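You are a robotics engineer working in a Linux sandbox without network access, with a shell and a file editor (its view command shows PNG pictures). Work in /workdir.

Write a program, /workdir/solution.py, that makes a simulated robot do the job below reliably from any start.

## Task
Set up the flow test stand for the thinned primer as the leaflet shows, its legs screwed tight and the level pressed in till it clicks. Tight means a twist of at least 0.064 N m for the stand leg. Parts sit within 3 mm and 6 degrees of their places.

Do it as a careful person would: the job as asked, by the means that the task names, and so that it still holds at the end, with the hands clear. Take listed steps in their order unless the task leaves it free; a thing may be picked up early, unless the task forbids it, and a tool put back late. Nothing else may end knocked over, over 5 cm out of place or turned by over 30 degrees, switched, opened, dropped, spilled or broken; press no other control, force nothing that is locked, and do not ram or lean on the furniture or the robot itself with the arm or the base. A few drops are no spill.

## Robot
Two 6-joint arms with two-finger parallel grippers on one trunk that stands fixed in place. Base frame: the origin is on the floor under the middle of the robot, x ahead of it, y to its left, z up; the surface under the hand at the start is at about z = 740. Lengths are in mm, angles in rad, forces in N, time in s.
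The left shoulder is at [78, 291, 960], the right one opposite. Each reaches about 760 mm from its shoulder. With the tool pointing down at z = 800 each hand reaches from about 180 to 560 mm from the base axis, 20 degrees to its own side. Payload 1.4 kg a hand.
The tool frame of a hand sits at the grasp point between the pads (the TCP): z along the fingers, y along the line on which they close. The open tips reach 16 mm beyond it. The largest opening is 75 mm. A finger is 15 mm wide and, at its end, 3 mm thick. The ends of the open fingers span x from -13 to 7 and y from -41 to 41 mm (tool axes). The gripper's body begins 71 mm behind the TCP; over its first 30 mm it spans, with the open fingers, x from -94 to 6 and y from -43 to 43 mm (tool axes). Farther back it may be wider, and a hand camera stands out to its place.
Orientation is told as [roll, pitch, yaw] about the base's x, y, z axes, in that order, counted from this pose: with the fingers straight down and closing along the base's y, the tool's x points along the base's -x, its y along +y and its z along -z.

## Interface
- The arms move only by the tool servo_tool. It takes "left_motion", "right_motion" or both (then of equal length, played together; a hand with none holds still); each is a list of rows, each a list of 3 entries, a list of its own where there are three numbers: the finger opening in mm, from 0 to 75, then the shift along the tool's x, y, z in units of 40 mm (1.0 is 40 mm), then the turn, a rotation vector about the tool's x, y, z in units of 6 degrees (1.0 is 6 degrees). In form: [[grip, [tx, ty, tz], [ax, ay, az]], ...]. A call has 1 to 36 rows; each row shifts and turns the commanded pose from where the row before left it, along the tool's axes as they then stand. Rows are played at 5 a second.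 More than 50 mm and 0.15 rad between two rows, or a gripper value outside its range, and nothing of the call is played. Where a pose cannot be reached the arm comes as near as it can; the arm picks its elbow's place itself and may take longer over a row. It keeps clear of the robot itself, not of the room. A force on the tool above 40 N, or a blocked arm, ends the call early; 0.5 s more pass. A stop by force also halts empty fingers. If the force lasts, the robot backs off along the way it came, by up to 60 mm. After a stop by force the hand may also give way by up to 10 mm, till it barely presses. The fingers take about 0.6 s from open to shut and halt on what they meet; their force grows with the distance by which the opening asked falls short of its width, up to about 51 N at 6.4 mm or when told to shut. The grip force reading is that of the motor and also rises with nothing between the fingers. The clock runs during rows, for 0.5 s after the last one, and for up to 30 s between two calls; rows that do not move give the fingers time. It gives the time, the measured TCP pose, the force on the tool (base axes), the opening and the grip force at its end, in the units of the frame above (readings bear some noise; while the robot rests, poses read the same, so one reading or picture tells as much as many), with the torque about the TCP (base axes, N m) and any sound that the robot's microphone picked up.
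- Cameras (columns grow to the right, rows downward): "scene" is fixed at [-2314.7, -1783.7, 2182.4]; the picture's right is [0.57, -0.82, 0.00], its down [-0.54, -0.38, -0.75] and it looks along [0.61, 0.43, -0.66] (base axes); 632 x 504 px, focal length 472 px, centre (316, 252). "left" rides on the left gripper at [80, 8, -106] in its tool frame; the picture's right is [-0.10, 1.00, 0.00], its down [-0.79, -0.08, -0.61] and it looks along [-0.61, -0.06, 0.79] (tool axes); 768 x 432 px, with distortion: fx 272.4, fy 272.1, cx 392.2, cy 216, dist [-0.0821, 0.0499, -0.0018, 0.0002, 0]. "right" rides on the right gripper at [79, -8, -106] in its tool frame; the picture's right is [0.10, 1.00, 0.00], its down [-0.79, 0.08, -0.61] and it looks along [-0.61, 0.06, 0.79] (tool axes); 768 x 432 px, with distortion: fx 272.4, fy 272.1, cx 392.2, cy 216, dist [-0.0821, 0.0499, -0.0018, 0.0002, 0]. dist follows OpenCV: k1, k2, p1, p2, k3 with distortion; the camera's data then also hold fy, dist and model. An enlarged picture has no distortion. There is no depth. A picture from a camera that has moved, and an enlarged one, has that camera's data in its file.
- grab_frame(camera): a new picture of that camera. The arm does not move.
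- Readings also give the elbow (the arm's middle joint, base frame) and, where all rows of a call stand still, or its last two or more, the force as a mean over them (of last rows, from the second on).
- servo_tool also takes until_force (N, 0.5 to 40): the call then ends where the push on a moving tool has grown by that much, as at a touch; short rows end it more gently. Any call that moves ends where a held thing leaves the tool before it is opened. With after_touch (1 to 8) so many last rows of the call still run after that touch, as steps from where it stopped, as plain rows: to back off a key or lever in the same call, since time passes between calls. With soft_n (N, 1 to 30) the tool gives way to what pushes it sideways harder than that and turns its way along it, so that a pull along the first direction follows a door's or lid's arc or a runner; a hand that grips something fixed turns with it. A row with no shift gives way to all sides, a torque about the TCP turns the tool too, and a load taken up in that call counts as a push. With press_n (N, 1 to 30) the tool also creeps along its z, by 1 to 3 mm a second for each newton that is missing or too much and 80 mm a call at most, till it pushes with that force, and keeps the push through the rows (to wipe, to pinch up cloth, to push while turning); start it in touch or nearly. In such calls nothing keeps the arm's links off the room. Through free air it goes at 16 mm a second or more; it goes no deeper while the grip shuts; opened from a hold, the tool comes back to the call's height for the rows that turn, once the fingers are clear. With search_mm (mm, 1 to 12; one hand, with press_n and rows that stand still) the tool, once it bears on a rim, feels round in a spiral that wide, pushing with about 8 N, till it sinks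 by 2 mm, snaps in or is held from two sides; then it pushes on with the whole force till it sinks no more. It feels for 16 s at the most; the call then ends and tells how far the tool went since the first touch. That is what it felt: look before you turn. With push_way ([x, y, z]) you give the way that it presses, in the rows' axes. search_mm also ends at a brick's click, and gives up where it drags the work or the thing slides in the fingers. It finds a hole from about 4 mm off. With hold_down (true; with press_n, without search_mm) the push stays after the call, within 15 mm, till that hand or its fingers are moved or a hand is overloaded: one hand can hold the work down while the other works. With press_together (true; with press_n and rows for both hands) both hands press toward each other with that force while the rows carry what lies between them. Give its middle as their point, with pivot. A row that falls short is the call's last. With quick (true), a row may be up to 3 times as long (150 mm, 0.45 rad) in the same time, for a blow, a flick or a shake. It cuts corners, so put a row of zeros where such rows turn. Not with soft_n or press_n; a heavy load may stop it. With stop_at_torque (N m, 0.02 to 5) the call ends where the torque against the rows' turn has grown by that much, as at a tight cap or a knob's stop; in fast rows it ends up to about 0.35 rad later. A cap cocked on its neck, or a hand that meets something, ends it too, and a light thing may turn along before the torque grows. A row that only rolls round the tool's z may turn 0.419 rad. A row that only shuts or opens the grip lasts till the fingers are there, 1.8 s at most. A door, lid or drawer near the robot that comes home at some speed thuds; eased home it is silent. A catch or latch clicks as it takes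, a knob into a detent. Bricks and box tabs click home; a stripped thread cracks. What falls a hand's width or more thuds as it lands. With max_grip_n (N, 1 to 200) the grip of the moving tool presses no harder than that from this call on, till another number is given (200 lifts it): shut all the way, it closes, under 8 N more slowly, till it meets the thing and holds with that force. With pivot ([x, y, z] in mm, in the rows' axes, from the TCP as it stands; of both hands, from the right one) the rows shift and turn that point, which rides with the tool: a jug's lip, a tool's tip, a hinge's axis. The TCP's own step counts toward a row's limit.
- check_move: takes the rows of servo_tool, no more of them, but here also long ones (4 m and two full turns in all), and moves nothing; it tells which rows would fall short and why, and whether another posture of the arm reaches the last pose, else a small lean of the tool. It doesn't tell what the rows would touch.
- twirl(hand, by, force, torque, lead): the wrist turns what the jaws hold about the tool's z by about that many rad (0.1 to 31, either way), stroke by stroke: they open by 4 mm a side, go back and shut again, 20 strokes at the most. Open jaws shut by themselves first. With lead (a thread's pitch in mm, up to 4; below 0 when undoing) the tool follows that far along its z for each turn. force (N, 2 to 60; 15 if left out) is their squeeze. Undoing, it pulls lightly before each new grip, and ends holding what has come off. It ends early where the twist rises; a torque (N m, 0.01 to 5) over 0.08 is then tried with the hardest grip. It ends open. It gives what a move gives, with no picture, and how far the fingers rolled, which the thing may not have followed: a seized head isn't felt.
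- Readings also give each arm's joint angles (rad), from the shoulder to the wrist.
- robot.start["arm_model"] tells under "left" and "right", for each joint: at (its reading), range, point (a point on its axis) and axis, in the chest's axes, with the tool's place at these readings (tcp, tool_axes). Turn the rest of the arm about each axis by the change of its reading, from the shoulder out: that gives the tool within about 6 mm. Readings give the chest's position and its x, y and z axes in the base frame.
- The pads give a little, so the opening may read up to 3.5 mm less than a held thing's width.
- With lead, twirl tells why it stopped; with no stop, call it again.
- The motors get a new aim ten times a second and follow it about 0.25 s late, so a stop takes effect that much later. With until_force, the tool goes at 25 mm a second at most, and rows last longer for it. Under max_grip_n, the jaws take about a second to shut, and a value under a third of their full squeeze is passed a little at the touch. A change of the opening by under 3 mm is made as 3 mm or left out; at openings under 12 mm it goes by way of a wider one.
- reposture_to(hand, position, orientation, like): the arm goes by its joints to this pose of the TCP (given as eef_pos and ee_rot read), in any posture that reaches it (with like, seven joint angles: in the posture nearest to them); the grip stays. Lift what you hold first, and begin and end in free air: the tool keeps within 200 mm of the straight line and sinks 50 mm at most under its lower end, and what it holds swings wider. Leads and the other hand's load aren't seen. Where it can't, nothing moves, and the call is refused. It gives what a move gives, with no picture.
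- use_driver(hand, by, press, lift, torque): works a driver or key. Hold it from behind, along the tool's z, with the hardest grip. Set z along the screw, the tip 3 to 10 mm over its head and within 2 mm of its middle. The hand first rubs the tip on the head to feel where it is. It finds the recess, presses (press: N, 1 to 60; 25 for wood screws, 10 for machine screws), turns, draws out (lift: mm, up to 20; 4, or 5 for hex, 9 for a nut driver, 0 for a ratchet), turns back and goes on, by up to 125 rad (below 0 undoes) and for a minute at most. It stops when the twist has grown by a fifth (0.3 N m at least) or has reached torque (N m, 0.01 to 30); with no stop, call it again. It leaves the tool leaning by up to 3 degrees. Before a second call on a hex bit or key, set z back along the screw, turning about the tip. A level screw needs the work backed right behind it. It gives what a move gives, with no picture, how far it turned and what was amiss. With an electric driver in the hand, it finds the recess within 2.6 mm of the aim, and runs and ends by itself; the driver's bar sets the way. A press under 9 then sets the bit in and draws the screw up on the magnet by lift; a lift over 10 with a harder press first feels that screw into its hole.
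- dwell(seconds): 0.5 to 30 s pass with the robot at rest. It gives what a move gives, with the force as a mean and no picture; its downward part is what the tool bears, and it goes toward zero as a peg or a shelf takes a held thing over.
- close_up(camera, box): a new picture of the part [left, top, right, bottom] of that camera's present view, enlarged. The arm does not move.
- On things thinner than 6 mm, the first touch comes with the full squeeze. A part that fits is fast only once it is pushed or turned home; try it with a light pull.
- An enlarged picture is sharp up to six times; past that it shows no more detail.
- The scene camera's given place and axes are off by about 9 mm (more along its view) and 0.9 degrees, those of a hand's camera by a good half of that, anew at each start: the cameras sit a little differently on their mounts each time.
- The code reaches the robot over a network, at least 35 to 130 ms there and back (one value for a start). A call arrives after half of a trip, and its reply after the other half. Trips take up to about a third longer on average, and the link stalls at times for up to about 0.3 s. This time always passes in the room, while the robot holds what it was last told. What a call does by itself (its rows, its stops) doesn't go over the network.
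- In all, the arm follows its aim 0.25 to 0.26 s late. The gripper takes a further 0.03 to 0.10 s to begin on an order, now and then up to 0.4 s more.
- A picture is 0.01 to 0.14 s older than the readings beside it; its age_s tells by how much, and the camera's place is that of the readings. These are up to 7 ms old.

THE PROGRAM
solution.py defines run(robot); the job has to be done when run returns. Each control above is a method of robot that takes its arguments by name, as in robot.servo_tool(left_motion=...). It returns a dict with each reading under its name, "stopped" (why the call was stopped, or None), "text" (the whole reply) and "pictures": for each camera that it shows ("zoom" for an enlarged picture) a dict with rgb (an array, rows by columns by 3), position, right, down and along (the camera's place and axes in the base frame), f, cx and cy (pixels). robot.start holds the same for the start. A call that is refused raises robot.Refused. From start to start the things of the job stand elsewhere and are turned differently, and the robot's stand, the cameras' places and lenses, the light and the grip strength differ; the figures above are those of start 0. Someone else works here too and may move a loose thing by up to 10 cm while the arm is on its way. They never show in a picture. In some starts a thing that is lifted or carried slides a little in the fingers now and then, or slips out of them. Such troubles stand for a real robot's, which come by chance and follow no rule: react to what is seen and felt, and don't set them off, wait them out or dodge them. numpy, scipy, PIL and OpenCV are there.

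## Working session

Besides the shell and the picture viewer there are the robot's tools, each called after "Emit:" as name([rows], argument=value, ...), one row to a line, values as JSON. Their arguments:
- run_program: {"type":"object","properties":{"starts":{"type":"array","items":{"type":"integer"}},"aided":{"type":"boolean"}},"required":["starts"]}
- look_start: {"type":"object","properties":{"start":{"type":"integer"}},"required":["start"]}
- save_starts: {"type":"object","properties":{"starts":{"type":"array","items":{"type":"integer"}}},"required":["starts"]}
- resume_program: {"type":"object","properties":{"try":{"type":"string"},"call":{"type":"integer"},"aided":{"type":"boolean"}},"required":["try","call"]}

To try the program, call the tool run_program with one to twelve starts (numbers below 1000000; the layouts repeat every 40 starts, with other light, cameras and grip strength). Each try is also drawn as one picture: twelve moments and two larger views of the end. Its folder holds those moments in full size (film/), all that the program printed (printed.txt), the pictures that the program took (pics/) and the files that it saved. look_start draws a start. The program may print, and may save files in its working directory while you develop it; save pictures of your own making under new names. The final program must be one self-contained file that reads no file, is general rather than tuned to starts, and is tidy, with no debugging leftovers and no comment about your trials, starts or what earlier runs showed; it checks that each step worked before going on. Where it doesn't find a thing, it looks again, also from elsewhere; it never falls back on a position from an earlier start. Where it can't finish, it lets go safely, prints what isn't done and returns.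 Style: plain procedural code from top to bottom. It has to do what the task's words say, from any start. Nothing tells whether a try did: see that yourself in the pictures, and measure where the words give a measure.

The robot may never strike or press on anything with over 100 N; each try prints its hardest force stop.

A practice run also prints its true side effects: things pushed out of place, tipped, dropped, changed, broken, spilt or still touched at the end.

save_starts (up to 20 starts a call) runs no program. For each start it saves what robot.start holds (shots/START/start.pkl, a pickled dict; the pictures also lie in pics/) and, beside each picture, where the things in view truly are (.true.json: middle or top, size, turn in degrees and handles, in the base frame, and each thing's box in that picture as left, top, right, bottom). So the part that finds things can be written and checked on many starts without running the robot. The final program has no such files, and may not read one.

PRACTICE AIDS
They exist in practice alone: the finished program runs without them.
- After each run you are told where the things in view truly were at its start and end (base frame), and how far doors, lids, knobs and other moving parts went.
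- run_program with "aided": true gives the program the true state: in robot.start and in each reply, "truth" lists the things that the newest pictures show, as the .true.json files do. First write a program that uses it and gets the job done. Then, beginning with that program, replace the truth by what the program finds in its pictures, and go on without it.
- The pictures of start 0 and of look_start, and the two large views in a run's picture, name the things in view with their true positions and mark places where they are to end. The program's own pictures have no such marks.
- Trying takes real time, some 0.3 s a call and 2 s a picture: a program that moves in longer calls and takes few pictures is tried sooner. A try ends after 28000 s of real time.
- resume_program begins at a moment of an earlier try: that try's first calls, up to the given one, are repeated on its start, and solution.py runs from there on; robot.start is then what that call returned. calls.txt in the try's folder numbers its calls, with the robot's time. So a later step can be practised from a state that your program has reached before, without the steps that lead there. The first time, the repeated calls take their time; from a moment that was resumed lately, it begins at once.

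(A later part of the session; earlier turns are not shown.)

```bash
cd /workdir; cat src/50_seeing.py src/55_planning.py src/58_parts.py
```

```text
# ---------------------------------------------------------------- pictures, and fitting drawings to their edges

FULL_VIEW = (0, 0, 768, 432)


def snap(hand, box=FULL_VIEW):
    """A picture of a part of the hand camera's view."""
    shot = STATE["robot"].close_up(camera=hand, box=[int(round(side)) for side in box])["pictures"]["zoom"]
    return develop(hand, shot)


def develop(hand, shot):
    arm = ARMS[hand]
    if "lens" not in arm:
        T = shift(*shot["position"])
        T[:3, :3] = Rotation.from_matrix(np.c_[shot["right"], shot["down"], shot["along"]]).as_matrix()
        arm["lens"] = inv(links(hand, arm["q"])[6]) @ T
    tones = cv2.GaussianBlur(np.sqrt(shot["rgb"].astype(np.float32) + 4), (0, 0), 0.8)
    grain = np.median(norm(tones[::3, 2::3] - tones[::3, :-2:3][:, :tones[0, 2::3].shape[0]], axis=2)) / 2
    T = tool(hand)
    return dict(hand=hand, rgb=shot["rgb"], tones=tones, faint=0.1 + 1.5 * grain, f=shot["f"],
                middle=np.array([shot["cx"], shot["cy"]]) - 0.5, size=np.array(tones.shape[1::-1]),
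                cam=T @ arm["lens"], gap=arm["gap"], others=forearm(other(hand)))


def project(pic, points):
    """Pixels and depths of points."""
    own = (points - pic["cam"][:3, 3]) @ pic["cam"][:3, :3]
    return own[..., :2] / np.maximum(own[..., 2:], 1e-3) * pic["f"] + pic["middle"], own[..., 2]


def framed(pic, points, border=3):
    pixels, depth = project(pic, points)
    return (depth > 15) & (pixels > border).all(-1) & (pixels < pic["size"] - 1 - border).all(-1)


def in_the_way(pic):
    """The parts of the robot that may hide things in this picture."""
    hand = gripper(pic["cam"] @ inv(ARMS[pic["hand"]]["lens"]), pic["gap"] - 0.8)
    hand[0]["solids"] = PALM
    for finger in hand[1:]:
        finger["T"] = finger["T"] @ shift(0.4, 0, 0.4) @ np.diag([1.03, 1.12, 1, 1])
    return hand + pic["others"]


def edges(things, pic, blockers, stride=4.0):
    """Points and directions of the things' edges that the picture shows."""
    eye, found = pic["cam"][:3, 3], [np.zeros((0, 6))]
    for thing in things:
        own_eye = carry(inv(thing["T"]), eye)[0]
        curves = []
        for solid in thing["solids"]:
            if solid["drawn"]:
                away = norm((solid["low"] + solid["high"]) / 2 - own_eye)
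                curves += outline(solid, own_eye, max(0.8, stride * away / pic["f"]))
        if curves:
            E = np.vstack(curves)
            found.append(np.c_[carry(thing["T"], E[:, :3]), E[:, 3:] @ thing["T"][:3, :3].T])
    E = np.vstack(found)
    E = E[framed(pic, E[:, :3])]
    return E[~hidden(blockers, eye, E[:, :3])]


def crossings(pic, pixels, normals, reach):
    """Offsets and strengths of the four best edges that cross each normal."""
    offsets = np.arange(-reach - 1, reach + 1.01, 0.5)
    sideways = normals[:, None, ::-1] * [1.5, -1.5]
    grid = pixels[:, None] + offsets[:, None] * normals[:, None]
    a, b, c = (cv2.remap(pic["tones"], (grid + side * sideways).astype(np.float32), None, cv2.INTER_LINEAR,
                         borderMode=cv2.BORDER_REPLICATE) for side in (-1, 0, 1))
    mean, slant = (a + b + c) / 3, (c - a)[:, 2:-2] / 3
    rise = mean[:, 2:] - mean[:, :-2]
    rise = np.sqrt(np.einsum("ijk,ijk->ij", rise, rise))
    peaks = (rise[:, 1:-1] > rise[:, :-2]) & (rise[:, 1:-1] >= rise[:, 2:])
    peaks = peaks * (rise[:, 1:-1] - 1.2 * np.sqrt(np.einsum("ijk,ijk->ij", slant, slant)))
    best, row = np.argsort(-peaks, axis=1)[:, :4], np.arange(len(pixels))[:, None]
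    a, b, c = (rise[row, best + i] for i in range(3))
    strength = np.clip(peaks[row, best] / pic["faint"] - 0.5, 0, None)
    return (offsets[best + 2] + np.clip(0.25 * (a - c) / np.minimum(a - 2 * b + c, -1e-6), -0.3, 0.3),
            strength / (strength + 1))


def measure(pic, E, about, doubt):
    """How edge points move in the picture with a step, and where edges truly lie; in units of tolerance."""
    pixels, depth = project(pic, E[:, :3])
    ahead = project(pic, E[:, :3] + 0.1 * E[:, 3:])[0] - pixels
    normals = ahead[:, ::-1] * [1, -1] / (norm(ahead, axis=1)[:, None] + 1e-9)
    scale = (pic["f"] / depth)[:, None]
    push = np.c_[normals, -np.sum(normals * (pixels - pic["middle"]), 1) / pic["f"]] @ pic["cam"][:3, :3].T * scale
    J = np.c_[push, np.cross(E[:, :3] - about, push)]
    wander = np.sqrt(np.percentile(np.einsum("ij,jk,ik->i", J, doubt, J), 80))
    offsets, strength = crossings(pic, pixels, normals, round(np.clip(2.5 * wander + 2, 3, 36)))
    tolerance = np.hypot(0.6, 0.13 * scale)
    return J / tolerance, offsets / tolerance, strength


def best_step(J, offsets, strength, expected, prior, doubt, tries):
    """The step that lays most edge points on edges, sought from many beginnings."""
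    def match(steps, width, rows=slice(None)):
        miss = (offsets[rows] - (steps @ J[rows].T)[..., None]).astype(np.float32) / np.float32(width)
        return strength[rows] / (1 + miss * miss) ** 2

    known = inv(prior)
    wander = np.sqrt(np.mean(np.einsum("ij,jk,ik->i", J, doubt, J)))
    steps = np.zeros((1, 6))
    if tries > 1:
        few = DICE.permutation(len(J))[:200]
        steps = DICE.normal(size=(60 * tries, 6)) @ np.linalg.cholesky(doubt).T * DICE.uniform(0.3, 1.4, (60 * tries, 1))
        merit = match(steps, 1.5 + 0.2 * wander, few).max(2).sum(1)
        steps = np.vstack([np.zeros(6), steps[np.argsort(-merit)[:tries]]])
    squares = (J[:, :, None] * J[:, None]).reshape(-1, 36)
    worth = 0.25 / max(1.0, len(J) / 500) ** 0.5
    for width in np.geomspace(2 + 0.25 * wander, 1.5, 7):
        weights = match(steps, width) ** 2
        target = (weights * offsets).sum(2) / (weights.sum(2) + 1e-12)
        weight = np.sqrt(weights.max(2)) * worth * (1.5 / width) ** 2
        sure = (weight @ squares).reshape(-1, 6, 6)
        steps = np.linalg.solve(sure + known, ((weight * target) @ J + known @ expected)[..., None])[..., 0]
    fits = match(steps, 1.5).max(2)
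    i = np.argmax(worth * fits.sum(1) - 0.5 * np.einsum("ij,jk,ik->i", steps - expected, known, steps - expected))
    return steps[i], sure[i], fits[i].mean()


def fit(things, pics, prior, about, blockers, rounds=3, tries=12, stride=4.0):
    """The motion that lays the things' edges on the pictures' edges, its information, the fit's quality and size."""
    total, sure, quality, count = np.eye(4), np.zeros((6, 6)), 0.0, 0
    doubt = prior
    for turn in range(rounds):
        moved = [dict(thing, T=total @ thing["T"]) for thing in things]
        pivot = carry(total, about)[0]
        found = [(pic, edges(moved, pic, blockers(pic, moved), stride)) for pic in pics]
        found = [measure(pic, E, pivot, doubt) for pic, E in found if len(E)]
        count = sum(len(f[0]) for f in found)
        if count < 15:
            return total, np.zeros((6, 6)), 0.0, count
        expected = step_between(total @ shift(*about), shift(*about))
        step, sure, quality = best_step(*(np.vstack(f) for f in zip(*found)), expected, prior, doubt,
                                        tries if turn < rounds - 1 else 1)
        total = motion(step, pivot) @ total
        doubt = inv(sure / 30 + 4 * inv(doubt))
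    return total, sure, quality, count


def scenery(*but):
    return [thing for name, thing in THINGS.items() if name not in but]


def find_lens(hand, pics):
    """Finds the camera's true place on the hand from the fingers' outline."""
    arm = ARMS[hand]
    for prior in (spread(5, 0.006), spread(1, 0.004)):
        pics = [dict(pic, cam=arm["lens"]) for pic in pics]
        fingers = [dict(finger, solids=[FINGER_EDGES]) for finger in gripper(np.eye(4), pics[0]["gap"])[1:]]
        T, _, quality, _ = fit(fingers, pics, prior, arm["lens"][:3, 3], lambda pic, moved: [], 4, 30, 3.0)
        arm["lens"] = inv(T) @ arm["lens"]
    return quality


def locate(pics, rounds=3, tries=8):
    """Finds where the pictures of one hand were taken from, by the fixed things that they show."""
    hand = pics[0]["hand"]
    arm, T = ARMS[hand], tool(hand)
    for pic in pics:
        pic["cam"] = T @ arm["lens"]
    marks = [thing for thing in THINGS.values() if thing.get("fixed")]
    rest = [thing for thing in THINGS.values() if not thing.get("fixed")]
    fixed, sure, quality, count = fit(marks, pics, tool_doubt(hand), T[:3, 3],
                                      lambda pic, moved: moved + rest + in_the_way(pic), rounds, tries, 5.0)
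    if quality < 0.25 or count < 60:
        return 0.0
    seen = inv(fixed) @ T
    for pic in pics:
        pic["cam"] = seen @ arm["lens"]
    STATE["sightings"].append((hand, arm["q"], pushing(hand), seen, inv(sure + inv(spread(30, 0.2)))))
    calibrate()
    arm["miss"] = arm["q"], step_between(true_links(hand, arm["q"], pushing(hand))[6], seen)
    return quality


# ---------------------------------------------------------------- keeping clear of things

TIP_SKIN = skin(FINGER[:3], 4.5)
ROOT_SKIN = skin(FINGER[3:], 8)
BODY_SKINS = [skin(PALM[:1], 10), skin(PALM[1:], 18), skin(CAMERA, 14)]
ARM_BONES = [(1, np.array([[264.0, 0, 0]]), 55), (2, np.linspace((60, 0, 50), (200, 0, 60), 4), 50),
             (3, np.array([[0.0, 0, 0], [74, 0, 0], [74, 0, 50]]), 52)]


def obstacles(hand, *but):
    return scenery(*but) + forearm(other(hand)) + [dict(solids=CHEST, T=STATE["base"])]


def elbow_room(hand, q, gap, things, enough):
    """How far the fingertips, and the rest of the hand and arm, keep from the things at each set of joint angles."""
    frames = true_links(hand, q)
    T = frames[6]
    fingers = [T @ np.diag([1, side, 1, 1]) @ shift(0, gap / 2, 0) for side in (1, -1)]
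    tips = [clearance(F, TIP_SKIN, things, enough[0]) for F in fingers]
    body = ([clearance(F, ROOT_SKIN, things, enough[1]) for F in fingers]
            + [clearance(T, points, things, enough[1] + 1) - 1 for points in BODY_SKINS]
            + [clearance(frames[link], points, things, enough[1] + r) - r for link, points, r in ARM_BONES])
    return np.min(tips, 0), np.min(body, 0)


def leeway(hand, q, things):
    """How far the arm and what it holds keep from the things at each set of joint angles, and where the tool is."""
    arm = ARMS[hand]
    T = true_links(hand, q)[6]
    least = np.minimum(*elbow_room(hand, q, arm["gap"], things, (30, 30)))
    if arm["holds"]:
        name, grasp = arm["holds"]
        least = np.minimum(least, clearance(T @ grasp, THINGS[name]["skin"], things, 30))
    return least, T[:, :3, 3]


def travel(hand, goal, speed=36.0):
    """Takes the tool to a pose by a way that keeps clear of everything."""
    arm = ARMS[hand]
    things = obstacles(hand, *(arm["holds"] or ())[:1])
    start, end = arm["q"], true_joints(hand, goal)[0]
    (first, last), (here, there) = leeway(hand, np.array([start, end]), things)

    def narrowest(a, b):
        """The least leeway on a stretch, not counting the closeness that its ends bring with them."""
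        key = a.tobytes() + b.tobytes()
        if key not in known:
            least, places = leeway(hand, np.linspace(a, b, 3 + int(np.abs(a - b).max() / 0.04)), things)
            excused = np.minimum(first + 0.15 * norm(places - here, axis=1), last + 0.15 * norm(places - there, axis=1))
            known[key] = np.where(least < excused - 2, least, 30).min()
        return known[key]

    def stations(T):
        inward = carry(STATE["base"], SHOULDERS[hand])[0] - T[:3, 3]
        inward = inward * [1, 1, 0] / norm(inward[:2])
        poses = [T] + [shift(*(up * Z + back * inward)) @ T @ shift(0, 0, -out)
                       for up in (0, 50, 110, 180, 260) for back, out in ((0, 0), (0, 50), (70, 0), (150, 0))][1:]
        q, room = true_joints(hand, np.array(poses))
        return q[1:][room[1:] > 0.03]

    known, home = {}, true_joints(hand, rest_pose(hand))[0]
    ways = [[start, a, b, end] for a in [start, *stations(tool(hand))] for b in [end, *stations(goal)]]
    ways += [[a, b, home, c, d] for a, b, c, d in ways]
    ways.sort(key=lambda way: norm(np.diff(way, axis=0) * [2, 2, 1.5, 1, 1, 0.5], axis=1).sum())
    for margin, pace in ((26, speed), (14, speed / 2), (5, speed / 3)):
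        for way in ways:
            stretches = [(a, b) for a, b in zip(way, way[1:]) if a is not b]
            if all(narrowest(a, b) > margin for a, b in stretches[:1] + stretches[:0:-1]):
                return follow(hand, [b for a, b in stretches], pace)
    raise Trouble(f"the {hand} arm finds no free way")


def park(*hands):
    """Takes the hands out of each other's way, to where they overlook the bench."""
    for hand in hands:
        if norm(WEIGHTS * step_between(tool(hand), rest_pose(hand))) > 25:
            travel(hand, rest_pose(hand))


def rest_pose(hand):
    side = 1 if hand == "left" else -1
    return STATE["base"] @ hand_pose(280, side * 270, 1030, 0.1, 0.0)


# ---------------------------------------------------------------- choosing grips

PAD = hull([(x, y, z) for x, z in ((5.5, 14.5), (-3.5, 14.5), (-27, -11), (5.5, -11)) for y in (-50, 50)])
HEADINGS = spin(2, np.radians(np.arange(0, 360, 15)))


def grips(zones, pitches, headings=HEADINGS[:1]):
    """Tool frames in a part's frame, by the finger gap, with how well each holds.

    A zone is an upright line midway between the fingers: its place in the part's frame,
    its lower and upper end, the heading of the hand, and the width between the fingers.
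    """
    found = {}
    for x, y, low, high, heading, width in zones:
        zone = shift(x, y, 0) @ spin(2, heading)
        lines = np.array([(side, 0, z) for side in (-2, 2) for z in np.arange(low + 0.25, high, 0.5)])
        for pitch in np.radians(pitches):
            G = hand_pose(0, 0, high, pitch, 0)
            lowest = carry(G, PAD["corners"])[:, 2].min() - high
            depths = (6.5, 10, 17) if abs(pitch) < 1.3 else -lowest + np.array([-4, 0, (high - low) / 2])
            for depth in depths:
                tries = shift(np.arange(-22.0, 23), 0, -lowest - depth) @ G
                inside = distance(PAD, carry(inv(tries), lines).reshape(-1, 3)).reshape(len(tries), 2, -1)
                touch = np.clip(-inside, 0, 1.5).sum(2).min(1) / 3
                deep = carry(inv(tries), (0, 0, high - 3))[:, 0, 2] < -4
                i = np.argmax(np.convolve(np.minimum(touch, 14) - 9 * deep, [1, 2, 3, 2, 1], "same"))
                if touch[i] > 3:
                    found.setdefault(width, []).extend((H @ zone @ tries[i], min(touch[i], 12) / 6) for H in headings)
    return {width: tuple(np.array(column) for column in zip(*rows)) for width, rows in found.items()}


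def backed(T, height):
    """Tool frames drawn back upward, the way that the open fingers come to a part."""
    way = Z - T[..., 2:3, 1] * T[..., :3, 1]
    way = height * way / (norm(way, axis=-1, keepdims=True) + 1e-9)
    return shift(*np.moveaxis(way, -1, 0)) @ T


def rate(hand, T, gap, things, heights=(0, 14, 32, 55), slack=0.0):
    """How well the hand can stand at each pose and come to it from above; -99 where it cannot."""
    shape, T = T.shape[:-2], T.reshape(-1, 4, 4)
    good = np.flatnonzero((T[:, 2, 2] < 0.2) & (np.abs(T[:, 2, 1]) < 0.55))
    worst = np.ones((3, len(T)))
    for height in heights:
        room = true_joints(hand, backed(T[good], height))[1]
        worst[0, good] = np.minimum(worst[0, good], room / 0.3)
        good = good[room > 0.06 - 0.02 * slack]
    for height in heights:
        if len(good):
            tips, body = elbow_room(hand, true_joints(hand, backed(T[good], height))[0], gap, things, (3.5, 15))
            worst[1:, good] = np.minimum(worst[1:, good], [(tips + slack) / (3.5 + slack), (body + slack) / (15 + slack)])
            good = good[(tips + slack > 0.8) & (body + slack > 3)]
    merit = np.full(len(T), -99.0)
    merit[good] = (np.sqrt(worst[:, good]).sum(0) * 1.5 - 0.8 * (tilt(T[good]) - 2.75) ** 2
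                   - 3 * T[good, 2, 1] ** 2)
    return merit.reshape(shape)


def turns_of(part):
    """The turns that leave a part as it is."""
    return HEADINGS if part["round"] else np.eye(4)[None]


def chances(name, T):
    """For each hand and grip in turn: how well it takes or leaves the part at this pose, and the tool in its frame."""
    part, merits, tools = THINGS[name], [], []
    for hand in HANDS:
        for width, (G, hold) in part["grips"].items():
            G = turns_of(part)[:, None] @ G
            merit = rate(hand, T @ G, width + 8, obstacles(hand, name) + [dict(part, T=T)]) + hold / 2
            merits.append(merit.max(0))
            tools += [dict(hand=hand, width=width, grip=G[turn, i]) for i, turn in enumerate(merit.argmax(0))]
    return np.concatenate(merits) + STATE["whim"] * DICE.normal(size=len(tools)), tools


def resting(part, x, y, heading, lean, floor=0.0):
    """A part's frame where it rests with its middle over a point, leaning toward the heading."""
    T = spin(2, heading) @ spin(1, lean) @ shift(*-part["middle"])
    return shift(x, y, floor - carry(T, part["skin"])[..., 2].min(-1)) @ T


def free_spots(name):
    """Places on the bench with room for a part and the hand, the handiest first."""
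    x, y = np.meshgrid(np.arange(-190, 250, 20.0), np.arange(-370, 380, 20.0))
    spots = shift(x.ravel(), y.ravel(), 4)
    size = norm(THINGS[name]["skin"] - THINGS[name]["middle"], axis=1).max()
    room = clearance(spots, np.array([[0, 0, 0], [0, 0, 20.0]]), scenery(name, "room"), size + 60) - size
    spots = spots[room > 15, :3, 3]
    merit = room[room > 15] - 0.2 * norm(spots - carry(STATE["base"], (340, 0, 740)), axis=1)
    for _ in range(4):
        spot = spots[merit.argmax()]
        merit[norm(spots - spot, axis=1) < 110] -= 1000
        yield spot[:2]


def next_move(name, goals):
    """The first move of the best way to bring a part to one of the goals, with up to two stops in between."""
    part = THINGS[name]
    if part["round"]:
        axis = part["T"][:3, 2]
        part["T"] = shift(*part["T"][:3, 3]) @ spin(2, np.arctan2(axis[1], axis[0])) @ spin(1, tilt(part["T"]))
    first, tools = chances(name, part["T"])
    ends = np.array([chances(name, goal)[0] - 0.4 * i for i, goal in enumerate(goals)])
    last = ends.max(0)
    if (first + last).max() > 0:
        best = (first + last).argmax()
        return dict(tools[best], goal=goals[ends[:, best].argmax()], final=True)
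    if min(first.max(), last.max()) < -20:
        raise Trouble(f"no hand can get at the {name if first.max() < -20 else 'place of the ' + name}")
    stops, merits = [], []
    for x, y in free_spots(name):
        for lean in np.radians(part["stops"]):
            for heading in np.radians(np.arange(0, 360, 30) if lean or not part["round"] else [0]):
                stops.append(resting(part, x, y, heading, lean))
                merits.append(chances(name, stops[-1])[0])
        M = np.array(merits)
        there, onward = (M + first).max(1), (M + last).max(1)
        between = (M[:, None] + M).max(2)
        ways = np.minimum(there, np.maximum(onward, np.minimum(between, onward).max(1) - 4))
        if ways.max() > 6:
            break
    if ways.max() < -4:
        raise Trouble(f"no hand can turn the {name} the right way")
    best = np.argmax(ways + 0.1 * (there + np.maximum(onward, 0)))
    return dict(tools[(M[best] + first).argmax()], goal=stops[best], final=False)


# ---------------------------------------------------------------- the loose parts

def part(solids, zones, pitches, force, stops, is_round=True, headings=HEADINGS[:1]):
    """A part with its grips, the squeeze that it needs, and the tilts (degrees) at which it may be set down."""
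    points = skin(solids, 7)
    return dict(solids=solids, skin=points, middle=Z * points[:, 2].max() / 2, grips=grips(zones, pitches, headings),
                force=force, stops=stops, round=is_round)


ANY_PITCH, FROM_ABOVE = np.arange(-180, 180, 10), np.arange(-30, 71, 10)
SIDEWAYS = (np.pi / 2, -np.pi / 2)
WATCH_SIDES = ([(x, 0, 3, 14.5, way, 44) for x in (-17, 0, 17) for way in (0, np.pi)]
               + [(0, y, 3, 14.5, way, 60) for y in (-9, 0, 9) for way in SIDEWAYS])
PARTS = {
    "stopwatch": part(WATCH, WATCH_SIDES, FROM_ABOVE, 25, [0], False),
    "beaker": part(BEAKER, [(0, 0, 40, 60, 0, 52)] + [(25, 0, 44, 60, way, 2) for way in SIDEWAYS], ANY_PITCH, 15, [0, 90]),
    "ring": part(RING, [(46, 0, 0, 8, way, 44) for way in SIDEWAYS], FROM_ABOVE, 200, [0], False, HEADINGS),
    "level": part(LEVEL, [(0, 0, 8.5, 20.5, 0, 22)], ANY_PITCH, 25, [90, 110]),
    "cup": part(CUP, [(0, 0, 50, 66, 0, 58)], ANY_PITCH, 30, [48, 82]),
    "sieve": part(SIEVE, [(0, 0, 12, 28, 0, 58)], ANY_PITCH, 15, [0, 53, 90]),
    "leg": part(LEG, [(0, 0, 81, 110, 0, 18)], ANY_PITCH, 30, [0, 89]),
}
```

```bash
cd /workdir; cat src/60_finding.py src/70_handling.py; cat off.py pl.py why.py sheet.py lg
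```

```text
# ---------------------------------------------------------------- finding the bench and the things on it

def tint(pic, hue, width, vivid):
    """Where the picture has that hue (degrees) and at least that saturation."""
    if "hsv" not in pic:
        rgb = cv2.GaussianBlur(pic["rgb"].astype(np.float32) / 255, (0, 0), 0.8)
        pic["hsv"] = cv2.cvtColor(rgb, cv2.COLOR_RGB2HSV)
    h, s, v = np.moveaxis(pic["hsv"], 2, 0)
    return ((np.abs((h - hue + 180) % 360 - 180) < width) & (s > vivid) & (s * v > 0.07)).astype(np.float32)


def lookup(pic, image, points, outside=0.0):
    """The image's values where the points appear."""
    pixels, depth = project(pic, points)
    pixels[depth < 15] = -9
    return cv2.remap(image, pixels.astype(np.float32), None, cv2.INTER_LINEAR, borderValue=outside)


def find_bench(pics):
    """Puts the bench frame roughly in place by the blue plate and the brown boards beside it."""
    x, y = np.meshgrid(np.arange(-100, 1200, 8.0), np.arange(-900, 900, 8.0), indexing="ij")
    ground = carry(STATE["base"], np.stack([x, y, 748 + 0 * x], -1))
    blue, brown = (np.mean([lookup(pic, tint(pic, *colour), ground) for pic in pics], 0)
                   for colour in ((212, 25, 0.3), (25, 20, 0.3)))
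    u, v = np.meshgrid(*[np.arange(-344, 345, 8.0)] * 2, indexing="ij")

    def stamp(solids, turn):
        own = carry(spin(2, -turn), np.stack([u, v, 5 + 0 * u], -1)).reshape(-1, 3)
        d = np.min([distance(dict(s, planes=s["planes"][s["planes"][:, 2] == 0]), own) for s in solids], 0)
        return np.select([d < 0, d < 25], [1, -0.5]).reshape(u.shape).astype(np.float32)

    best = (0, None)
    for turn in np.radians(np.arange(-90, 91, 4)):
        merit = (cv2.filter2D(blue, -1, stamp(BASE_PLATE[:1], turn))
                 + 0.3 * cv2.filter2D(brown, -1, stamp([LEG_TRAY[0], HOLDER_STRIP[0]], turn)))
        i = np.unravel_index(merit.argmax(), merit.shape)
        if merit[i] > best[0]:
            best = merit[i], shift(x[i], y[i], 740) @ spin(2, turn)
    if best[0] < 120:
        return False
    STATE["base"] = inv(best[1])
    STATE["errors"][:] = 0
    STATE["doubt"] = np.diag(np.r_[12, 12, 4, 0.002, 0.002, 0.04, ERRORS[6:]] ** 2)
    STATE["sightings"].clear()
    for name, solids in (("plate", BASE_PLATE), ("leg tray", LEG_TRAY), ("holders", HOLDER_STRIP),
                         ("gun tray", GUN_TRAY), ("room", ROOM)):
        THINGS[name] = dict(solids=solids, T=np.eye(4), fixed=True)
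    return True


# ---------------------------------------------------------------- looking closely

def box_around(hand, points, margin):
    """The part of a hand camera's view that shows these points."""
    own = carry(inv(tool(hand) @ ARMS[hand]["lens"]), points)
    slopes = own[:, :2] / np.maximum(own[:, 2:], 10)
    r2 = np.minimum(np.sum(slopes ** 2, 1, keepdims=True), 2)
    pixels = slopes * (1 - 0.082 * r2 + 0.05 * r2 ** 2) * 272 + (392, 216)
    low, high = (np.clip(corner, 0, FULL_VIEW[2:]) for corner in (pixels.min(0) - margin, pixels.max(0) + margin))
    half = np.array([16, 9]) * np.clip(((high - low) / (32, 18)).max(), 5, 24)
    middle = np.clip((low + high) / 2, half, FULL_VIEW[2:] - half)
    return np.r_[middle - half, middle + half]


def shape(name):
    return carry(THINGS[name]["T"], THINGS[name]["skin"])


def carry_along():
    """Moves the held parts with the hands that hold them."""
    for hand, arm in ARMS.items():
        if arm["holds"]:
            THINGS[arm["holds"][0]]["T"] = tool(hand) @ arm["holds"][1]


def look(hand, points, margin=25, wide=True):
    """Located pictures of these points and of what lies around them."""
    carry_along()
    pics = [snap(hand, box_around(hand, points, margin))] + ([snap(hand)] if wide else [])
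    locate(pics)
    carry_along()
    return pics


def refit(name, pics, prior, about=None, tries=12):
    """Fits a part to the pictures and tells how well it fits."""
    part, rest = THINGS[name], scenery(name)
    about = shape(name).mean(0) if about is None else about
    moved, sure, quality, count = fit([part], pics, prior, about,
                                      lambda pic, moved: moved + rest + in_the_way(pic), 4, tries, 4.0)
    part["T"] = moved @ part["T"]
    part["doubt"] = inv(sure + inv(prior))
    return quality


def refit_held(hand, pics, slack=1.0):
    """Finds how a part lies between the fingers."""
    name, _ = ARMS[hand]["holds"]
    T = tool(hand)
    axes = np.kron(np.eye(2), T[:3, :3])
    prior = axes @ spread(slack * np.array([2, 0.6, 2]), slack * np.array([0.01, 0.04, 0.01])) @ axes.T
    quality = refit(name, pics, prior, T[:3, 3])
    ARMS[hand]["holds"] = name, inv(T) @ THINGS[name]["T"]
    return quality


# ---------------------------------------------------------------- taking and setting down

def bearing(hand):
    """The upward force on the tool."""
    return STATE["reply"][hand + "_contact_force"][2]


def relax(hand):
    """Takes the push out of the motors."""
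    play(hand, [ARMS[hand]["q"]])


def let_go(hand, gap):
    relax(hand)
    carry_along()
    ARMS[hand]["holds"] = None
    set_grip(hand, gap)


def rise(hand, height):
    """Draws the hand back upward, slowly at first, as far as the arm allows."""
    start = tool(hand)
    poses = [shift(0, 0, up) @ start if ARMS[hand]["holds"] else backed(start, up) for up in np.arange(12, height, 6)]
    poses = np.array(poses)[np.cumprod(true_joints(hand, np.array(poses))[1] > -0.01) > 0]
    for part, speed in ((poses[:1], 4.0), (poses[1:], 14.0)):
        if len(part):
            follow(hand, line(hand, part[-1]), speed)


def come_down(hand, pose):
    """Lowers the open hand to a pose from above."""
    for height, within in ((28, 2.5), (12, 1.5), (0, 1.0)):
        glide(hand, backed(pose, height), within, rounds=5)
        if bearing(hand) > 6:
            raise Trouble(f"the {hand} hand meets something on its way down")


def take(name, move):
    hand, part = move["hand"], THINGS[name]
    set_grip(hand, move["width"] + 16)
    travel(hand, backed(part["T"] @ move["grip"], 55))
    refit(name, look(hand, shape(name)), spread([4, 4, 0.5], [0.005, 0.005, 0.1 * (not part["round"])]))
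    pose = part["T"] @ move["grip"]
    gaps = np.minimum(move["width"] + np.array([16, 12, 8]), 75)
    merits = np.array([rate(hand, pose, gap, obstacles(hand), slack=1.0) for gap in gaps]) + 0.02 * gaps
    if merits.max() < 0:
        raise Trouble(f"the {name} lies otherwise than it seemed")
    if merits.argmax():
        set_grip(hand, gaps[merits.argmax()])
    come_down(hand, pose)
    set_grip(hand, 0, part["force"])
    if abs(ARMS[hand]["gap"] + 1 - move["width"]) > 3.5:
        raise Trouble(f"the fingers missed the {name}")
    grasp = inv(tool(hand)) @ part["T"]
    grasp[1, 3] = inv(move["grip"])[1, 3]
    ARMS[hand]["holds"] = name, grasp
    rise(hand, 55)


def facing(hand, goal):
    """The goal, turned so that the hand gets there best with the part as it lies in the fingers."""
    name, grasp = ARMS[hand]["holds"]
    goals = goal @ turns_of(THINGS[name])
    merit = rate(hand, goals @ inv(grasp), ARMS[hand]["gap"] + 8, obstacles(hand, name), slack=2.5)
    if merit.max() < -50:
        raise Trouble(f"the {name} lies badly in the fingers")
    return goals[merit.argmax()]


def hover(hand, goal, height, slack):
    """Brings the held part over its goal, and looks how it truly hangs there."""
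    name, grasp = ARMS[hand]["holds"]
    glide(hand, shift(0, 0, height) @ goal @ inv(grasp), 2.0, grasp)
    carry_along()
    pics = look(hand, np.vstack([shape(name), carry(goal, THINGS[name]["skin"])]), 12)
    refit_held(hand, pics, slack)


def sink(hand, goal):
    """Lowers the held part till it bears on something, and tells how far above its goal that is."""
    grasp = ARMS[hand]["holds"][1]
    heights = [(tool(hand) @ grasp)[2, 3] - goal[2, 3]]
    while heights[-1] > 0 and len(heights) < 60:
        nudge(hand, shift(0, 0, max(heights[-1] - 3, -1.5)) @ goal @ inv(grasp), grasp, False)
        heights.append((tool(hand) @ grasp)[2, 3] - goal[2, 3])
        patience = 2 if heights[-1] < 1.2 else 6
        if bearing(hand) > 6 or len(heights) > patience and heights[-1] > heights[-1 - patience] - 1:
            break
    return heights[-1]


def put(hand, goal, lead):
    """Sets the held part down at its goal; lead is the height from which it has to go straight down."""
    name, grasp = ARMS[hand]["holds"]
    goal = facing(hand, goal)
    travel(hand, shift(0, 0, lead + 25) @ goal @ inv(grasp))
    hover(hand, goal, lead + 20, 2.0)
    for _ in range(4):
        hover(hand, goal, lead + 5, 0.7)
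        grasp = ARMS[hand]["holds"][1]
        glide(hand, shift(0, 0, lead + 2) @ goal @ inv(grasp), 0.8, grasp)
        if sink(hand, goal) < 2:
            return
        relax(hand)
    raise Trouble(f"the {name} does not go into its place")


def bring(name, goals, lead):
    """Brings a part to its goal, and tells which hand still holds it there."""
    for _ in range(4):
        park(*HANDS)
        move = next_move(name, goals)
        hand = move["hand"]
        take(name, move)
        put(hand, move["goal"], lead if move["final"] else 0)
        if move["final"]:
            return hand
        leave(hand)
        refit(name, look(hand, shape(name)), spread(3, 0.05))
    raise Trouble(f"the {name} cannot be turned the right way")


def leave(hand):
    let_go(hand, ARMS[hand]["gap"] + 9)
    rise(hand, 55)


# ---------------------------------------------------------------- screwing a leg tight

def twist(hand, centre):
    """The torque on the tool about the upright through a point."""
    reply = STATE["reply"]
    lever = STATE["base"][:3, :3].T @ (tool(hand)[:3, 3] - centre) / 1000
    return reply[hand + "_moment"][2] + np.cross(lever, reply[hand + "_contact_force"])[2]


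def longest_stroke(name, hand):
    """The tool poses of the longest clockwise stroke about a leg, and at which of them to come and go."""
    G, hold = THINGS[name]["grips"][18]
    G = G[(hold > 1.8) & (G[:, 2, 2] < -0.6)]
    poses = shift(*THINGS[name]["T"][:3, 3]) @ spin(2, np.radians(np.arange(180, -180, -10)))[:, None] @ G
    free, entry = rate(hand, poses, 32, obstacles(hand), (0,)) > 2.5, rate(hand, poses, 32, obstacles(hand))
    strokes = [(last - first + 0.1 * entry[first:last, g].max(), first, last, g)
               for g in range(len(G))
               for first, last in np.flatnonzero(np.diff(np.r_[0, free[:, g], 0])).reshape(-1, 2)]
    length, first, last, g = max(strokes, default=(0, 0, 0, 0))
    if length < 4:
        raise Trouble(f"there is no room to turn the {name}")
    return poses[first:last, g], entry[first:last, g].argmax()


def screw_tight(name, hand):
    """Turns a leg down its stud, stroke by stroke, till the fingers slip on it twice."""
    stroke, entry = longest_stroke(name, hand)
    set_grip(hand, 32)
    travel(hand, backed(stroke[entry], 45))
    look(hand, shape(name))
    come_down(hand, stroke[entry])
    felt, back = [0, 0], stroke[entry::-1]
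    while min(felt[-2:]) < 0.13:
        if (len(felt) - 4) * (len(stroke) - 1) > 150:
            raise Trouble(f"the {name} does not get tight")
        follow(hand, line(hand, *back), 38.0)
        glide(hand, stroke[0], 3.0)
        set_grip(hand, 0, 34)
        if abs(ARMS[hand]["gap"] - 17) > 2:
            raise Trouble(f"the fingers missed the {name}")
        turn = stroke[:5] if felt[-1] > 0.13 else stroke
        follow(hand, line(hand, *(shift(0, 0, tool(hand)[2, 3] - stroke[0][2, 3] - 1) @ turn)), 38.0, False)
        felt.append(twist(hand, THINGS[name]["T"][:3, 3]))
        let_go(hand, 32)
        back = turn[::-1]
    follow(hand, line(hand, *stroke[np.linspace(len(back) - 1, entry, 20).round().astype(int)]), 38.0)
    rise(hand, 55)
import sys,pickle,time,glob,json,os
import lib; from lib import *
np.set_printoptions(precision=2,suppress=True,linewidth=220)
def load(s):
    d=pickle.load(open(glob.glob('runs/01[01]_start%d/log.pkl'%s)[0],'rb')); return d
class R: pass
def begin(d):
    R.start=d['start']; wake(R)
def at(l):
    read(l['reply'])
    for h in HANDS: ARMS[h]['aim']=l['aims'][h]
    return develop(l['hand'],l['shot'])
def overlay(pic,things,sc=1,col=(0,255,0),im=None,block=None,gamma=.7):
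    a=cv2.resize((255*(pic['rgb']/255)**gamma).astype(np.uint8),None,fx=sc,fy=sc,interpolation=cv2.INTER_CUBIC) if im is None else im
    E=edges(things,pic,(list(THINGS.values())+in_the_way(pic)+things) if block is None else block,3.0)
    for u in project(pic,E[:,:3])[0]: cv2.circle(a,tuple(np.round(((u+.5)*sc-.5)*16).astype(int)),9,col,-1,cv2.LINE_AA,4)
    return a
def save(ims,cols=2,name='v/a.png',flip=True):
    h=max(a.shape[0] for a in ims); w=max(a.shape[1] for a in ims)
    ims=[np.pad(a[::-1,::-1] if flip else a,((0,h-a.shape[0]),(0,w-a.shape[1]),(0,0))) for a in ims]
    while len(ims)%cols: ims.append(np.zeros_like(ims[0]))
    cv2.imwrite(name,np.vstack([np.hstack(ims[i:i+cols]) for i in range(0,len(ims),cols)])[:,:,::-1])
STARTS=list(range(20))+[44,48,54,57]
def survey(s,verbose=True):
    d=load(s); begin(d); L=d['log']; t=time.time(); out=[]
    for l in L[:2]:
        p=at(l); l0=ARMS[l['hand']]['lens'].copy(); out.append(find_lens(l['hand'],[p]))
    pics=[at(l) for l in L[2:4]]; ok=find_bench(pics); b0=inv(STATE['base'])[:3,3]; pics=[]
    for i,l in enumerate(L[2:]):
        p=at(l); out.append(locate([p],*((5,40) if i<2 else (3,8)))); pics.append(p)
    if verbose: print(s,ok,np.array(out),b0,inv(STATE['base'])[:3,3],np.degrees(step_between(np.eye(4),STATE['base'])[3:]),'faint %.2f'%pics[0]['faint'],'%.1fs'%(time.time()-t))
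    return pics
def restore(s):
    pics,st,ar,th=pickle.load(open('/tmp/sv%d.pkl'%s,'rb')); STATE.clear(); STATE.update(st); ARMS.update(ar); THINGS.clear(); THINGS.update(th); return pics
def truth(s):
    out={}; legs=set()
    for f in glob.glob('shots/%d/pics/*.true.json'%(s%40)):
        for t in json.load(open(f))['things']:
            if t['name']=='stand leg': legs.add(tuple(t['centre']))
            else: out[t['name']]=t
    o=np.array(out['cup ring']['centre'])-[10,190,23]
    for t in out.values(): t['at']=np.array(t['centre'])-o
    out['origin']=o
    return out
if __name__=='__main__':
    for s in STARTS:
        pics=survey(s); pickle.dump((pics,{k:v for k,v in STATE.items() if k!='robot'},ARMS,THINGS),open('/tmp/sv%d.pkl'%s,'wb'))

from off import *
def world(s):
    pics=restore(s); t=truth(s)
    for h in HANDS:
        ARMS[h]['q']=true_joints(h,rest_pose(h))[0]; ARMS[h]['aim']=ARMS[h]['q'].copy(); ARMS[h]['holds']=None
    for n,k,h in (('stopwatch','stopwatch',9),('beaker','catch beaker',30),('cup','flow cup',33),('sieve','paint sieve',14),('level','bubble level',10.5)):
        if k in t:
            a=t[k]; THINGS[n]=dict(PARTS[n],T=shift(*a['at'])@spin(2,np.radians(a['yaw']+90))@spin(1,np.radians(a['tilt']))@shift(0,0,-h))
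    THINGS['ring']=dict(PARTS['ring'],T=shift(10,190,18))
    for i in range(3): THINGS['leg%d'%i]=dict(PARTS['leg'],T=shift(-150,140+50*i,6))
    return pics
GO=[('leg%d'%i,shift(*STUDS[j],12)) for i,j in ((0,0),(1,2),(2,1))]+[('stopwatch',shift(*BRACKETS,14)),('beaker',shift(0,0,16)),('ring',shift(0,0,122)),('level',shift(*SOCKET,124.2)),('cup',shift(0,0,80)),('sieve',shift(0,0,134))]
def desc(T):
    h = np.arctan2(-T[0, 1], T[1, 1]); M = spin(2, -h) @ T
    return "p%d h%d r%d" % (np.degrees(np.arctan2(M[0, 2], -M[2, 2])), np.degrees(h), np.degrees(np.arcsin(T[2,1])))
def goals_of(n,g):
    if n!='stopwatch': return [g]
    return [shift(0,0,up)@g@shift(0,-21.5,0)@spin(0,t)@shift(0,22 if t else 21.5,0) for up,t in ((0,0),(2.5,0),(0.7,.14),(3,.14))]
def plan_all(names=None):
    for n,g in GO:
        if n not in THINGS: continue
        for k in range(4):
            if names and n not in names: break
            t=time.time()
            try: p=next_move(n,goals_of(n,g))
            except Trouble as e: print('  ',n,'FAIL',e,THINGS[n]['T'][:3,3]); break
            print('  ',n,'%.1fs'%(time.time()-t),p['hand'],p['width'],desc(THINGS[n]['T']@p['grip']),'' if p['final'] else 'via %s tilt %d'%(p['goal'][:3,3],np.degrees(tilt(p['goal']))))
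            THINGS[n]['T']=p['goal']
            if p['final']: break
        THINGS[n]['T']=g
if __name__=='__main__':
  for s in map(int,sys.argv[1:]):
    world(s); STATE['whim']=0; print('start',s,truth(s)['origin']); plan_all()
from pl import *
def why(name,T,top=14,hands=HANDS):
    part=THINGS[name]; rows=[]
    for hand in hands:
        for width,(G,hold) in part['grips'].items():
            P=(T@turns_of(part)[:,None]@G).reshape(-1,4,4); H=np.tile(hold,len(turns_of(part)))
            ok=(P[:,2,2]<0.2)&(np.abs(P[:,2,1])<.55); P=P[ok]; H=H[ok]
            room=np.min([true_joints(hand,backed(P,h))[1] for h in (0,55)],0); ok=room>-0.1; P=P[ok]; room=room[ok]; H=H[ok]
            if not len(P): continue
            things=obstacles(hand,name)+[dict(part,T=T)]
            tb=np.min([elbow_room(hand,true_joints(hand,backed(P,h))[0],width+8,things,(3.5,15)) for h in (0,14,32,55)],0)
            for i in range(len(P)):
                rows.append((min(room[i]*30,tb[0,i],tb[1,i]/3),hand,width,desc(P[i]),'x %.0f z %.1f hold %.1f room %.2f tips %.1f body %.1f'%(P[i,0,3],P[i,2,3],H[i],room[i],tb[0,i],tb[1,i]),P[i],things))
    rows.sort(key=lambda r:-r[0])
    for r in rows[:top]:
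        q=true_joints(r[1],r[5][None])[0]
        names=[n for n in THINGS if n!=name and min(np.array(elbow_room(r[1],q,r[2]+8,[THINGS[n]],(3.5,15)))[:,0]/[1,3])<1.5]
        print(*r[1:5],names)
def upto(s,name):
    world(s); STATE['whim']=0
    for n,g in GO:
        if n==name: return g
        if n in THINGS: THINGS[n]['T']=g
if __name__=='__main__':
    for s,n in ((0,'stopwatch'),(2,'stopwatch'),(2,'beaker')):
        g=upto(s,n); print(s,n); why(n,g,8)
import sys,glob,cv2,numpy as np
# sheet.py rundir [indices or a-b] 
d=sorted(glob.glob('/workdir/runs/'+sys.argv[1]+'*'))[-1]; fs=sorted(glob.glob(d+'/o*.jpg'))
idx=[]
for a in sys.argv[2:]:
    idx+=list(range(int(a.split(':')[0]),int(a.split(':')[1]))) if ':' in a else [int(a)]
if idx: fs=[fs[i] for i in idx if i<len(fs)]
cols=2 if len(fs)<=6 else 3; w=768 if cols==2 else 560
ims=[cv2.resize(cv2.imread(f),(w,w*9//16),interpolation=cv2.INTER_AREA) for f in fs]
while len(ims)%cols: ims.append(ims[0]*0)
cv2.imwrite('/workdir/v/a.png',np.vstack([np.hstack(ims[i:i+cols]) for i in range(0,len(ims),cols)])); print(d,len(fs))
#!/bin/bash
# lg [run prefix] : the log of a run
d=$(ls -d /workdir/runs/$1* | tail -1); echo $d; cut -c1-${W:-200} $d/log.txt
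```

Emit:
run_program(starts=[0])

```text
start 0: the program crashed; ended at 439 s after 236 calls; force stops 0; side effects: none; picture: runs/033_start0/film.png
truly, at the start (base frame, mm): catch beaker middle [367.0, 371.0, 770.0], turned -125.0 degrees; cup ring middle [490.0, 190.0, 763.0], turned -90.0 degrees; flow cup middle [520.0, -171.0, 773.0], turned 72.0 degrees; paint sieve middle [406.0, -295.0, 758.0], turned 61.0 degrees; stopwatch middle [369.0, -47.0, 749.0], turned 68.0 degrees; stand leg middle [330.0, 240.0, 808.0], turned -90.0 degrees; stand leg middle [330.0, 190.0, 808.0], turned -90.0 degrees; stand leg middle [330.0, 140.0, 808.0], turned -90.0 degrees; bubble level middle [270.0, -86.0, 750.0], turned 101.0 degrees; air cap middle [400.0, -455.0, 767.0], turned -90.0 degrees; nozzle seal middle [325.0, -460.0, 757.0], turned -90.0 degrees
truly, at the end (base frame, mm): catch beaker middle [367.0, 371.0, 770.0], turned -125.0 degrees; cup ring middle [490.0, 190.0, 763.0], turned -90.0 degrees; flow cup middle [520.0, -171.0, 773.0], turned 72.0 degrees; paint sieve middle [406.0, -295.0, 758.0], turned 61.0 degrees; stopwatch middle [369.0, -47.0, 749.0], turned 68.0 degrees; stand leg middle [511.0, 108.0, 772.0], turned -56.0 degrees; stand leg middle [457.0, -49.0, 814.0], turned -90.0 degrees; stand leg middle [534.0, 0.0, 814.0], turned -135.0 degrees; bubble level middle [270.0, -86.0, 750.0], turned 101.0 degrees; leaflet middle [715.0, 95.0, 873.0], turned -98.0 degrees; nozzle seal middle [325.0, -460.0, 757.0], turned -90.0 degrees; air cap middle [400.0, -455.0, 767.0], turned -90.0 degrees; valve stem middle [325.0, -530.0, 773.0], turned -90.0 degrees; air filter middle [485.0, -475.0, 767.0], turned -90.0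 degrees; air baffle middle [400.0, -525.0, 752.0], turned -90.0 degrees; valve spring middle [325.0, -595.0, 764.0], turned -90.0 degrees
0.6324573
0.5619446
0.62242943
0.5692798
Traceback (most recent call last):
  File "solution.py", line 1417, in run
    hand = bring(name, [shift(*STUDS[stud], 15)], 9.5)
  File "solution.py", line 1228, in bring
    put(hand, move["goal"], lead if move["final"] else 0)
    ~~~^^^^^^^^^^^^^^^^^^^^^^^^^^^^^^^^^^^^^^^^^^^^^^^^^^
  File "solution.py", line 1209, in put
    travel(hand, shift(0, 0, lead + 25) @ goal @ inv(grasp))
    ~~~~~~^^^^^^^^^^^^^^^^^^^^^^^^^^^^^^^^^^^^^^^^^^^^^^^^^^
  File "solution.py", line 841, in travel
    return follow(hand, [b for a, b in stretches], pace)
  File "solution.py", line 555, in follow
    play(hand, aims + aims[-1:])
    ~~~~^^^^^^^^^^^^^^^^^^^^^^^^
  File "solution.py", line 1410, in play
    _play2(hand, aims, **options)
    ~~~~~~^^^^^^^^^^^^^^^^^^^^^^^
  File "solution.py", line 1353, in play
    _play(hand, aims, **options)
    ~~~~~^^^^^^^^^^^^^^^^^^^^^^^
  File "solution.py", line 536, in play
    raise Trouble(f"the {hand} arm was stopped: {reply['stopped']}")
<run_path>.Trouble: the left arm was stopped: stopped in row 11 (left hand): the held thing left the tool; the commanded pose is now the measured one
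```

```bash
cd /workdir; ./lg 033; tail -30 runs/033_start0/calls.txt | cut -c1-260; ls runs/033_start0
```

```text
/workdir/runs/033_start0
take leg0 left 18 p29 h0 grip at [ -5. 0. 108.31] final call 14 t 18.00
 refit leg0 0.66 moved [ 0.1 -0.01 -0.05 0.01 -0.18 0. ] at [-149.9 139.99 5.95] tilt 0 pic 0
took F [ 0.5 0.2 -1.9] M [-0.03 0. 0.01] lean [ -1. -7. -17. 11. 4. -7.] gap 17.1 28N
put [54. 0. 15.] p29 h-44 call 28
refit leg0 0.63 moved [ 1.06 -1.86 0.48 -0.07 0.5 0.02] at [54.07 0.55 43.58] tilt 1 pic 1
refit leg0 0.63 moved [ 0.03 0.03 -0.03 0.07 0.02 -0. ] at [54.66 1.31 24.96] tilt 0 pic 2
sink 0.05 in 7 [ 2.21 -2.56 0.05 -0.25 -0.1 -0.17] F [0.1 0.8 0.9] M [ 0.02 0.02 -0.02] lean [-2. 12. 19. 36. 2. -1.] gap 17.1 29N
 stroke 14 1 p50 h29
twists [0.02 0.05 0.05 0.04 0.02 0. 0.05 0.03 0.17 0.16]
refit leg0 0.66 moved [ 0.52 0.08 -0.81 0.03 -0.24 -0. ] at [54.52 0.08 12.69] tilt 0 pic 3
checkpoint leg0 call 117 t 215.10
take leg1 left 18 p29 h0 grip at [ -5. 0. 108.31] final call 118 t 219.10
 refit leg1 0.68 moved [ 0.15 -0.01 0. 0.05 -0.16 -0. ] at [-149.85 189.99 6. ] tilt 0 pic 4
took F [ 0.4 0.1 -1.3] M [-0.02 -0.01 -0.03] lean [ 2. -6. -16. 7. 3. 5.] gap 17.1 27N
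put [-22.82 -48.94 15. ] p29 h0 call 136
refit leg1 0.63 moved [ 1.4 0.07 0.33 0.14 0.28 -0.01] at [-21.7 -48.58 44.44] tilt 1 pic 5
refit leg1 0.62 moved [-0.01 -0.02 0.04 -0.02 -0.02 0. ] at [-22.96 -47.73 31.41] tilt 0 pic 6
sink 0.38 in 6 [0.82 0.31 0.38 0.46 0.24 0.3 ] F [-0.2 -0.6 4.8] M [-0.02 0.12 -0.03] lean [-2. 15. 10. -7. -6. -1.] gap 17.1 28N
 stroke 15 3 p29 h29
twists [ 0.01 0.01 -0.02 0.01 0.06 -0.01 0.03 0.27 0.25]
refit leg1 0.58 moved [ 0.26 -0.05 -1.32 0. -0.23 -0. ] at [-22.56 -48.99 12.18] tilt 0 pic 7
checkpoint leg1 call 222 t 413.70
take leg2 left 18 p-20 h59 grip at [ 0. 0. 107.82] final call 223 t 417.90
 refit leg2 0.65 moved [-0.04 0.05 -0.25 -0.03 -0.04 0. ] at [-150.04 240.05 5.75] tilt 0 pic 8
took F [ 0.4 0.4 -0.7] M [ 0.01 -0.04 0.01] lean [ 0. -6. -17. 13. -6. 2.] gap 17.1 28N
put [-22.82 48.94 15. ] p-19 h75 call 235
207 382.9 s servo_tool
208 388.1 s servo_tool
209 389.7 s servo_tool
210 394.6 s servo_tool
211 395.4 s servo_tool
212 396.6 s servo_tool
213 401.5 s servo_tool
214 403.1 s servo_tool
215 405.7 s servo_tool
216 406.4 s servo_tool
217 407.6 s servo_tool
218 409.4 s servo_tool
219 411.5 s servo_tool
220 413.7 s servo_tool
221 413.8 s close_up
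222 413.8 s close_up
223 417.9 s servo_tool
224 419.3 s servo_tool
225 422.5 s servo_tool
226 422.6 s close_up
227 422.6 s close_up
228 425.1 s servo_tool
229 426.9 s servo_tool
230 427.9 s servo_tool
231 428.9 s servo_tool
232 430.6 s servo_tool
233 432.2 s servo_tool
234 434.4 s servo_tool
235 436.3 s servo_tool
236 439.2 s servo_tool
calls.txt
cp_leg0.pkl
cp_leg1.pkl
film
film.png
log.txt
o000.jpg
o001.jpg
o002.jpg
o003.jpg
o004.jpg
o005.jpg
o006.jpg
o007.jpg
o008.jpg
pics
printed.txt
shown000.pkl
shown001.pkl
shown002.pkl
shown003.pkl
shown004.pkl
shown005.pkl
shown006.pkl
shown007.pkl
shown008.pkl
solution.py
```

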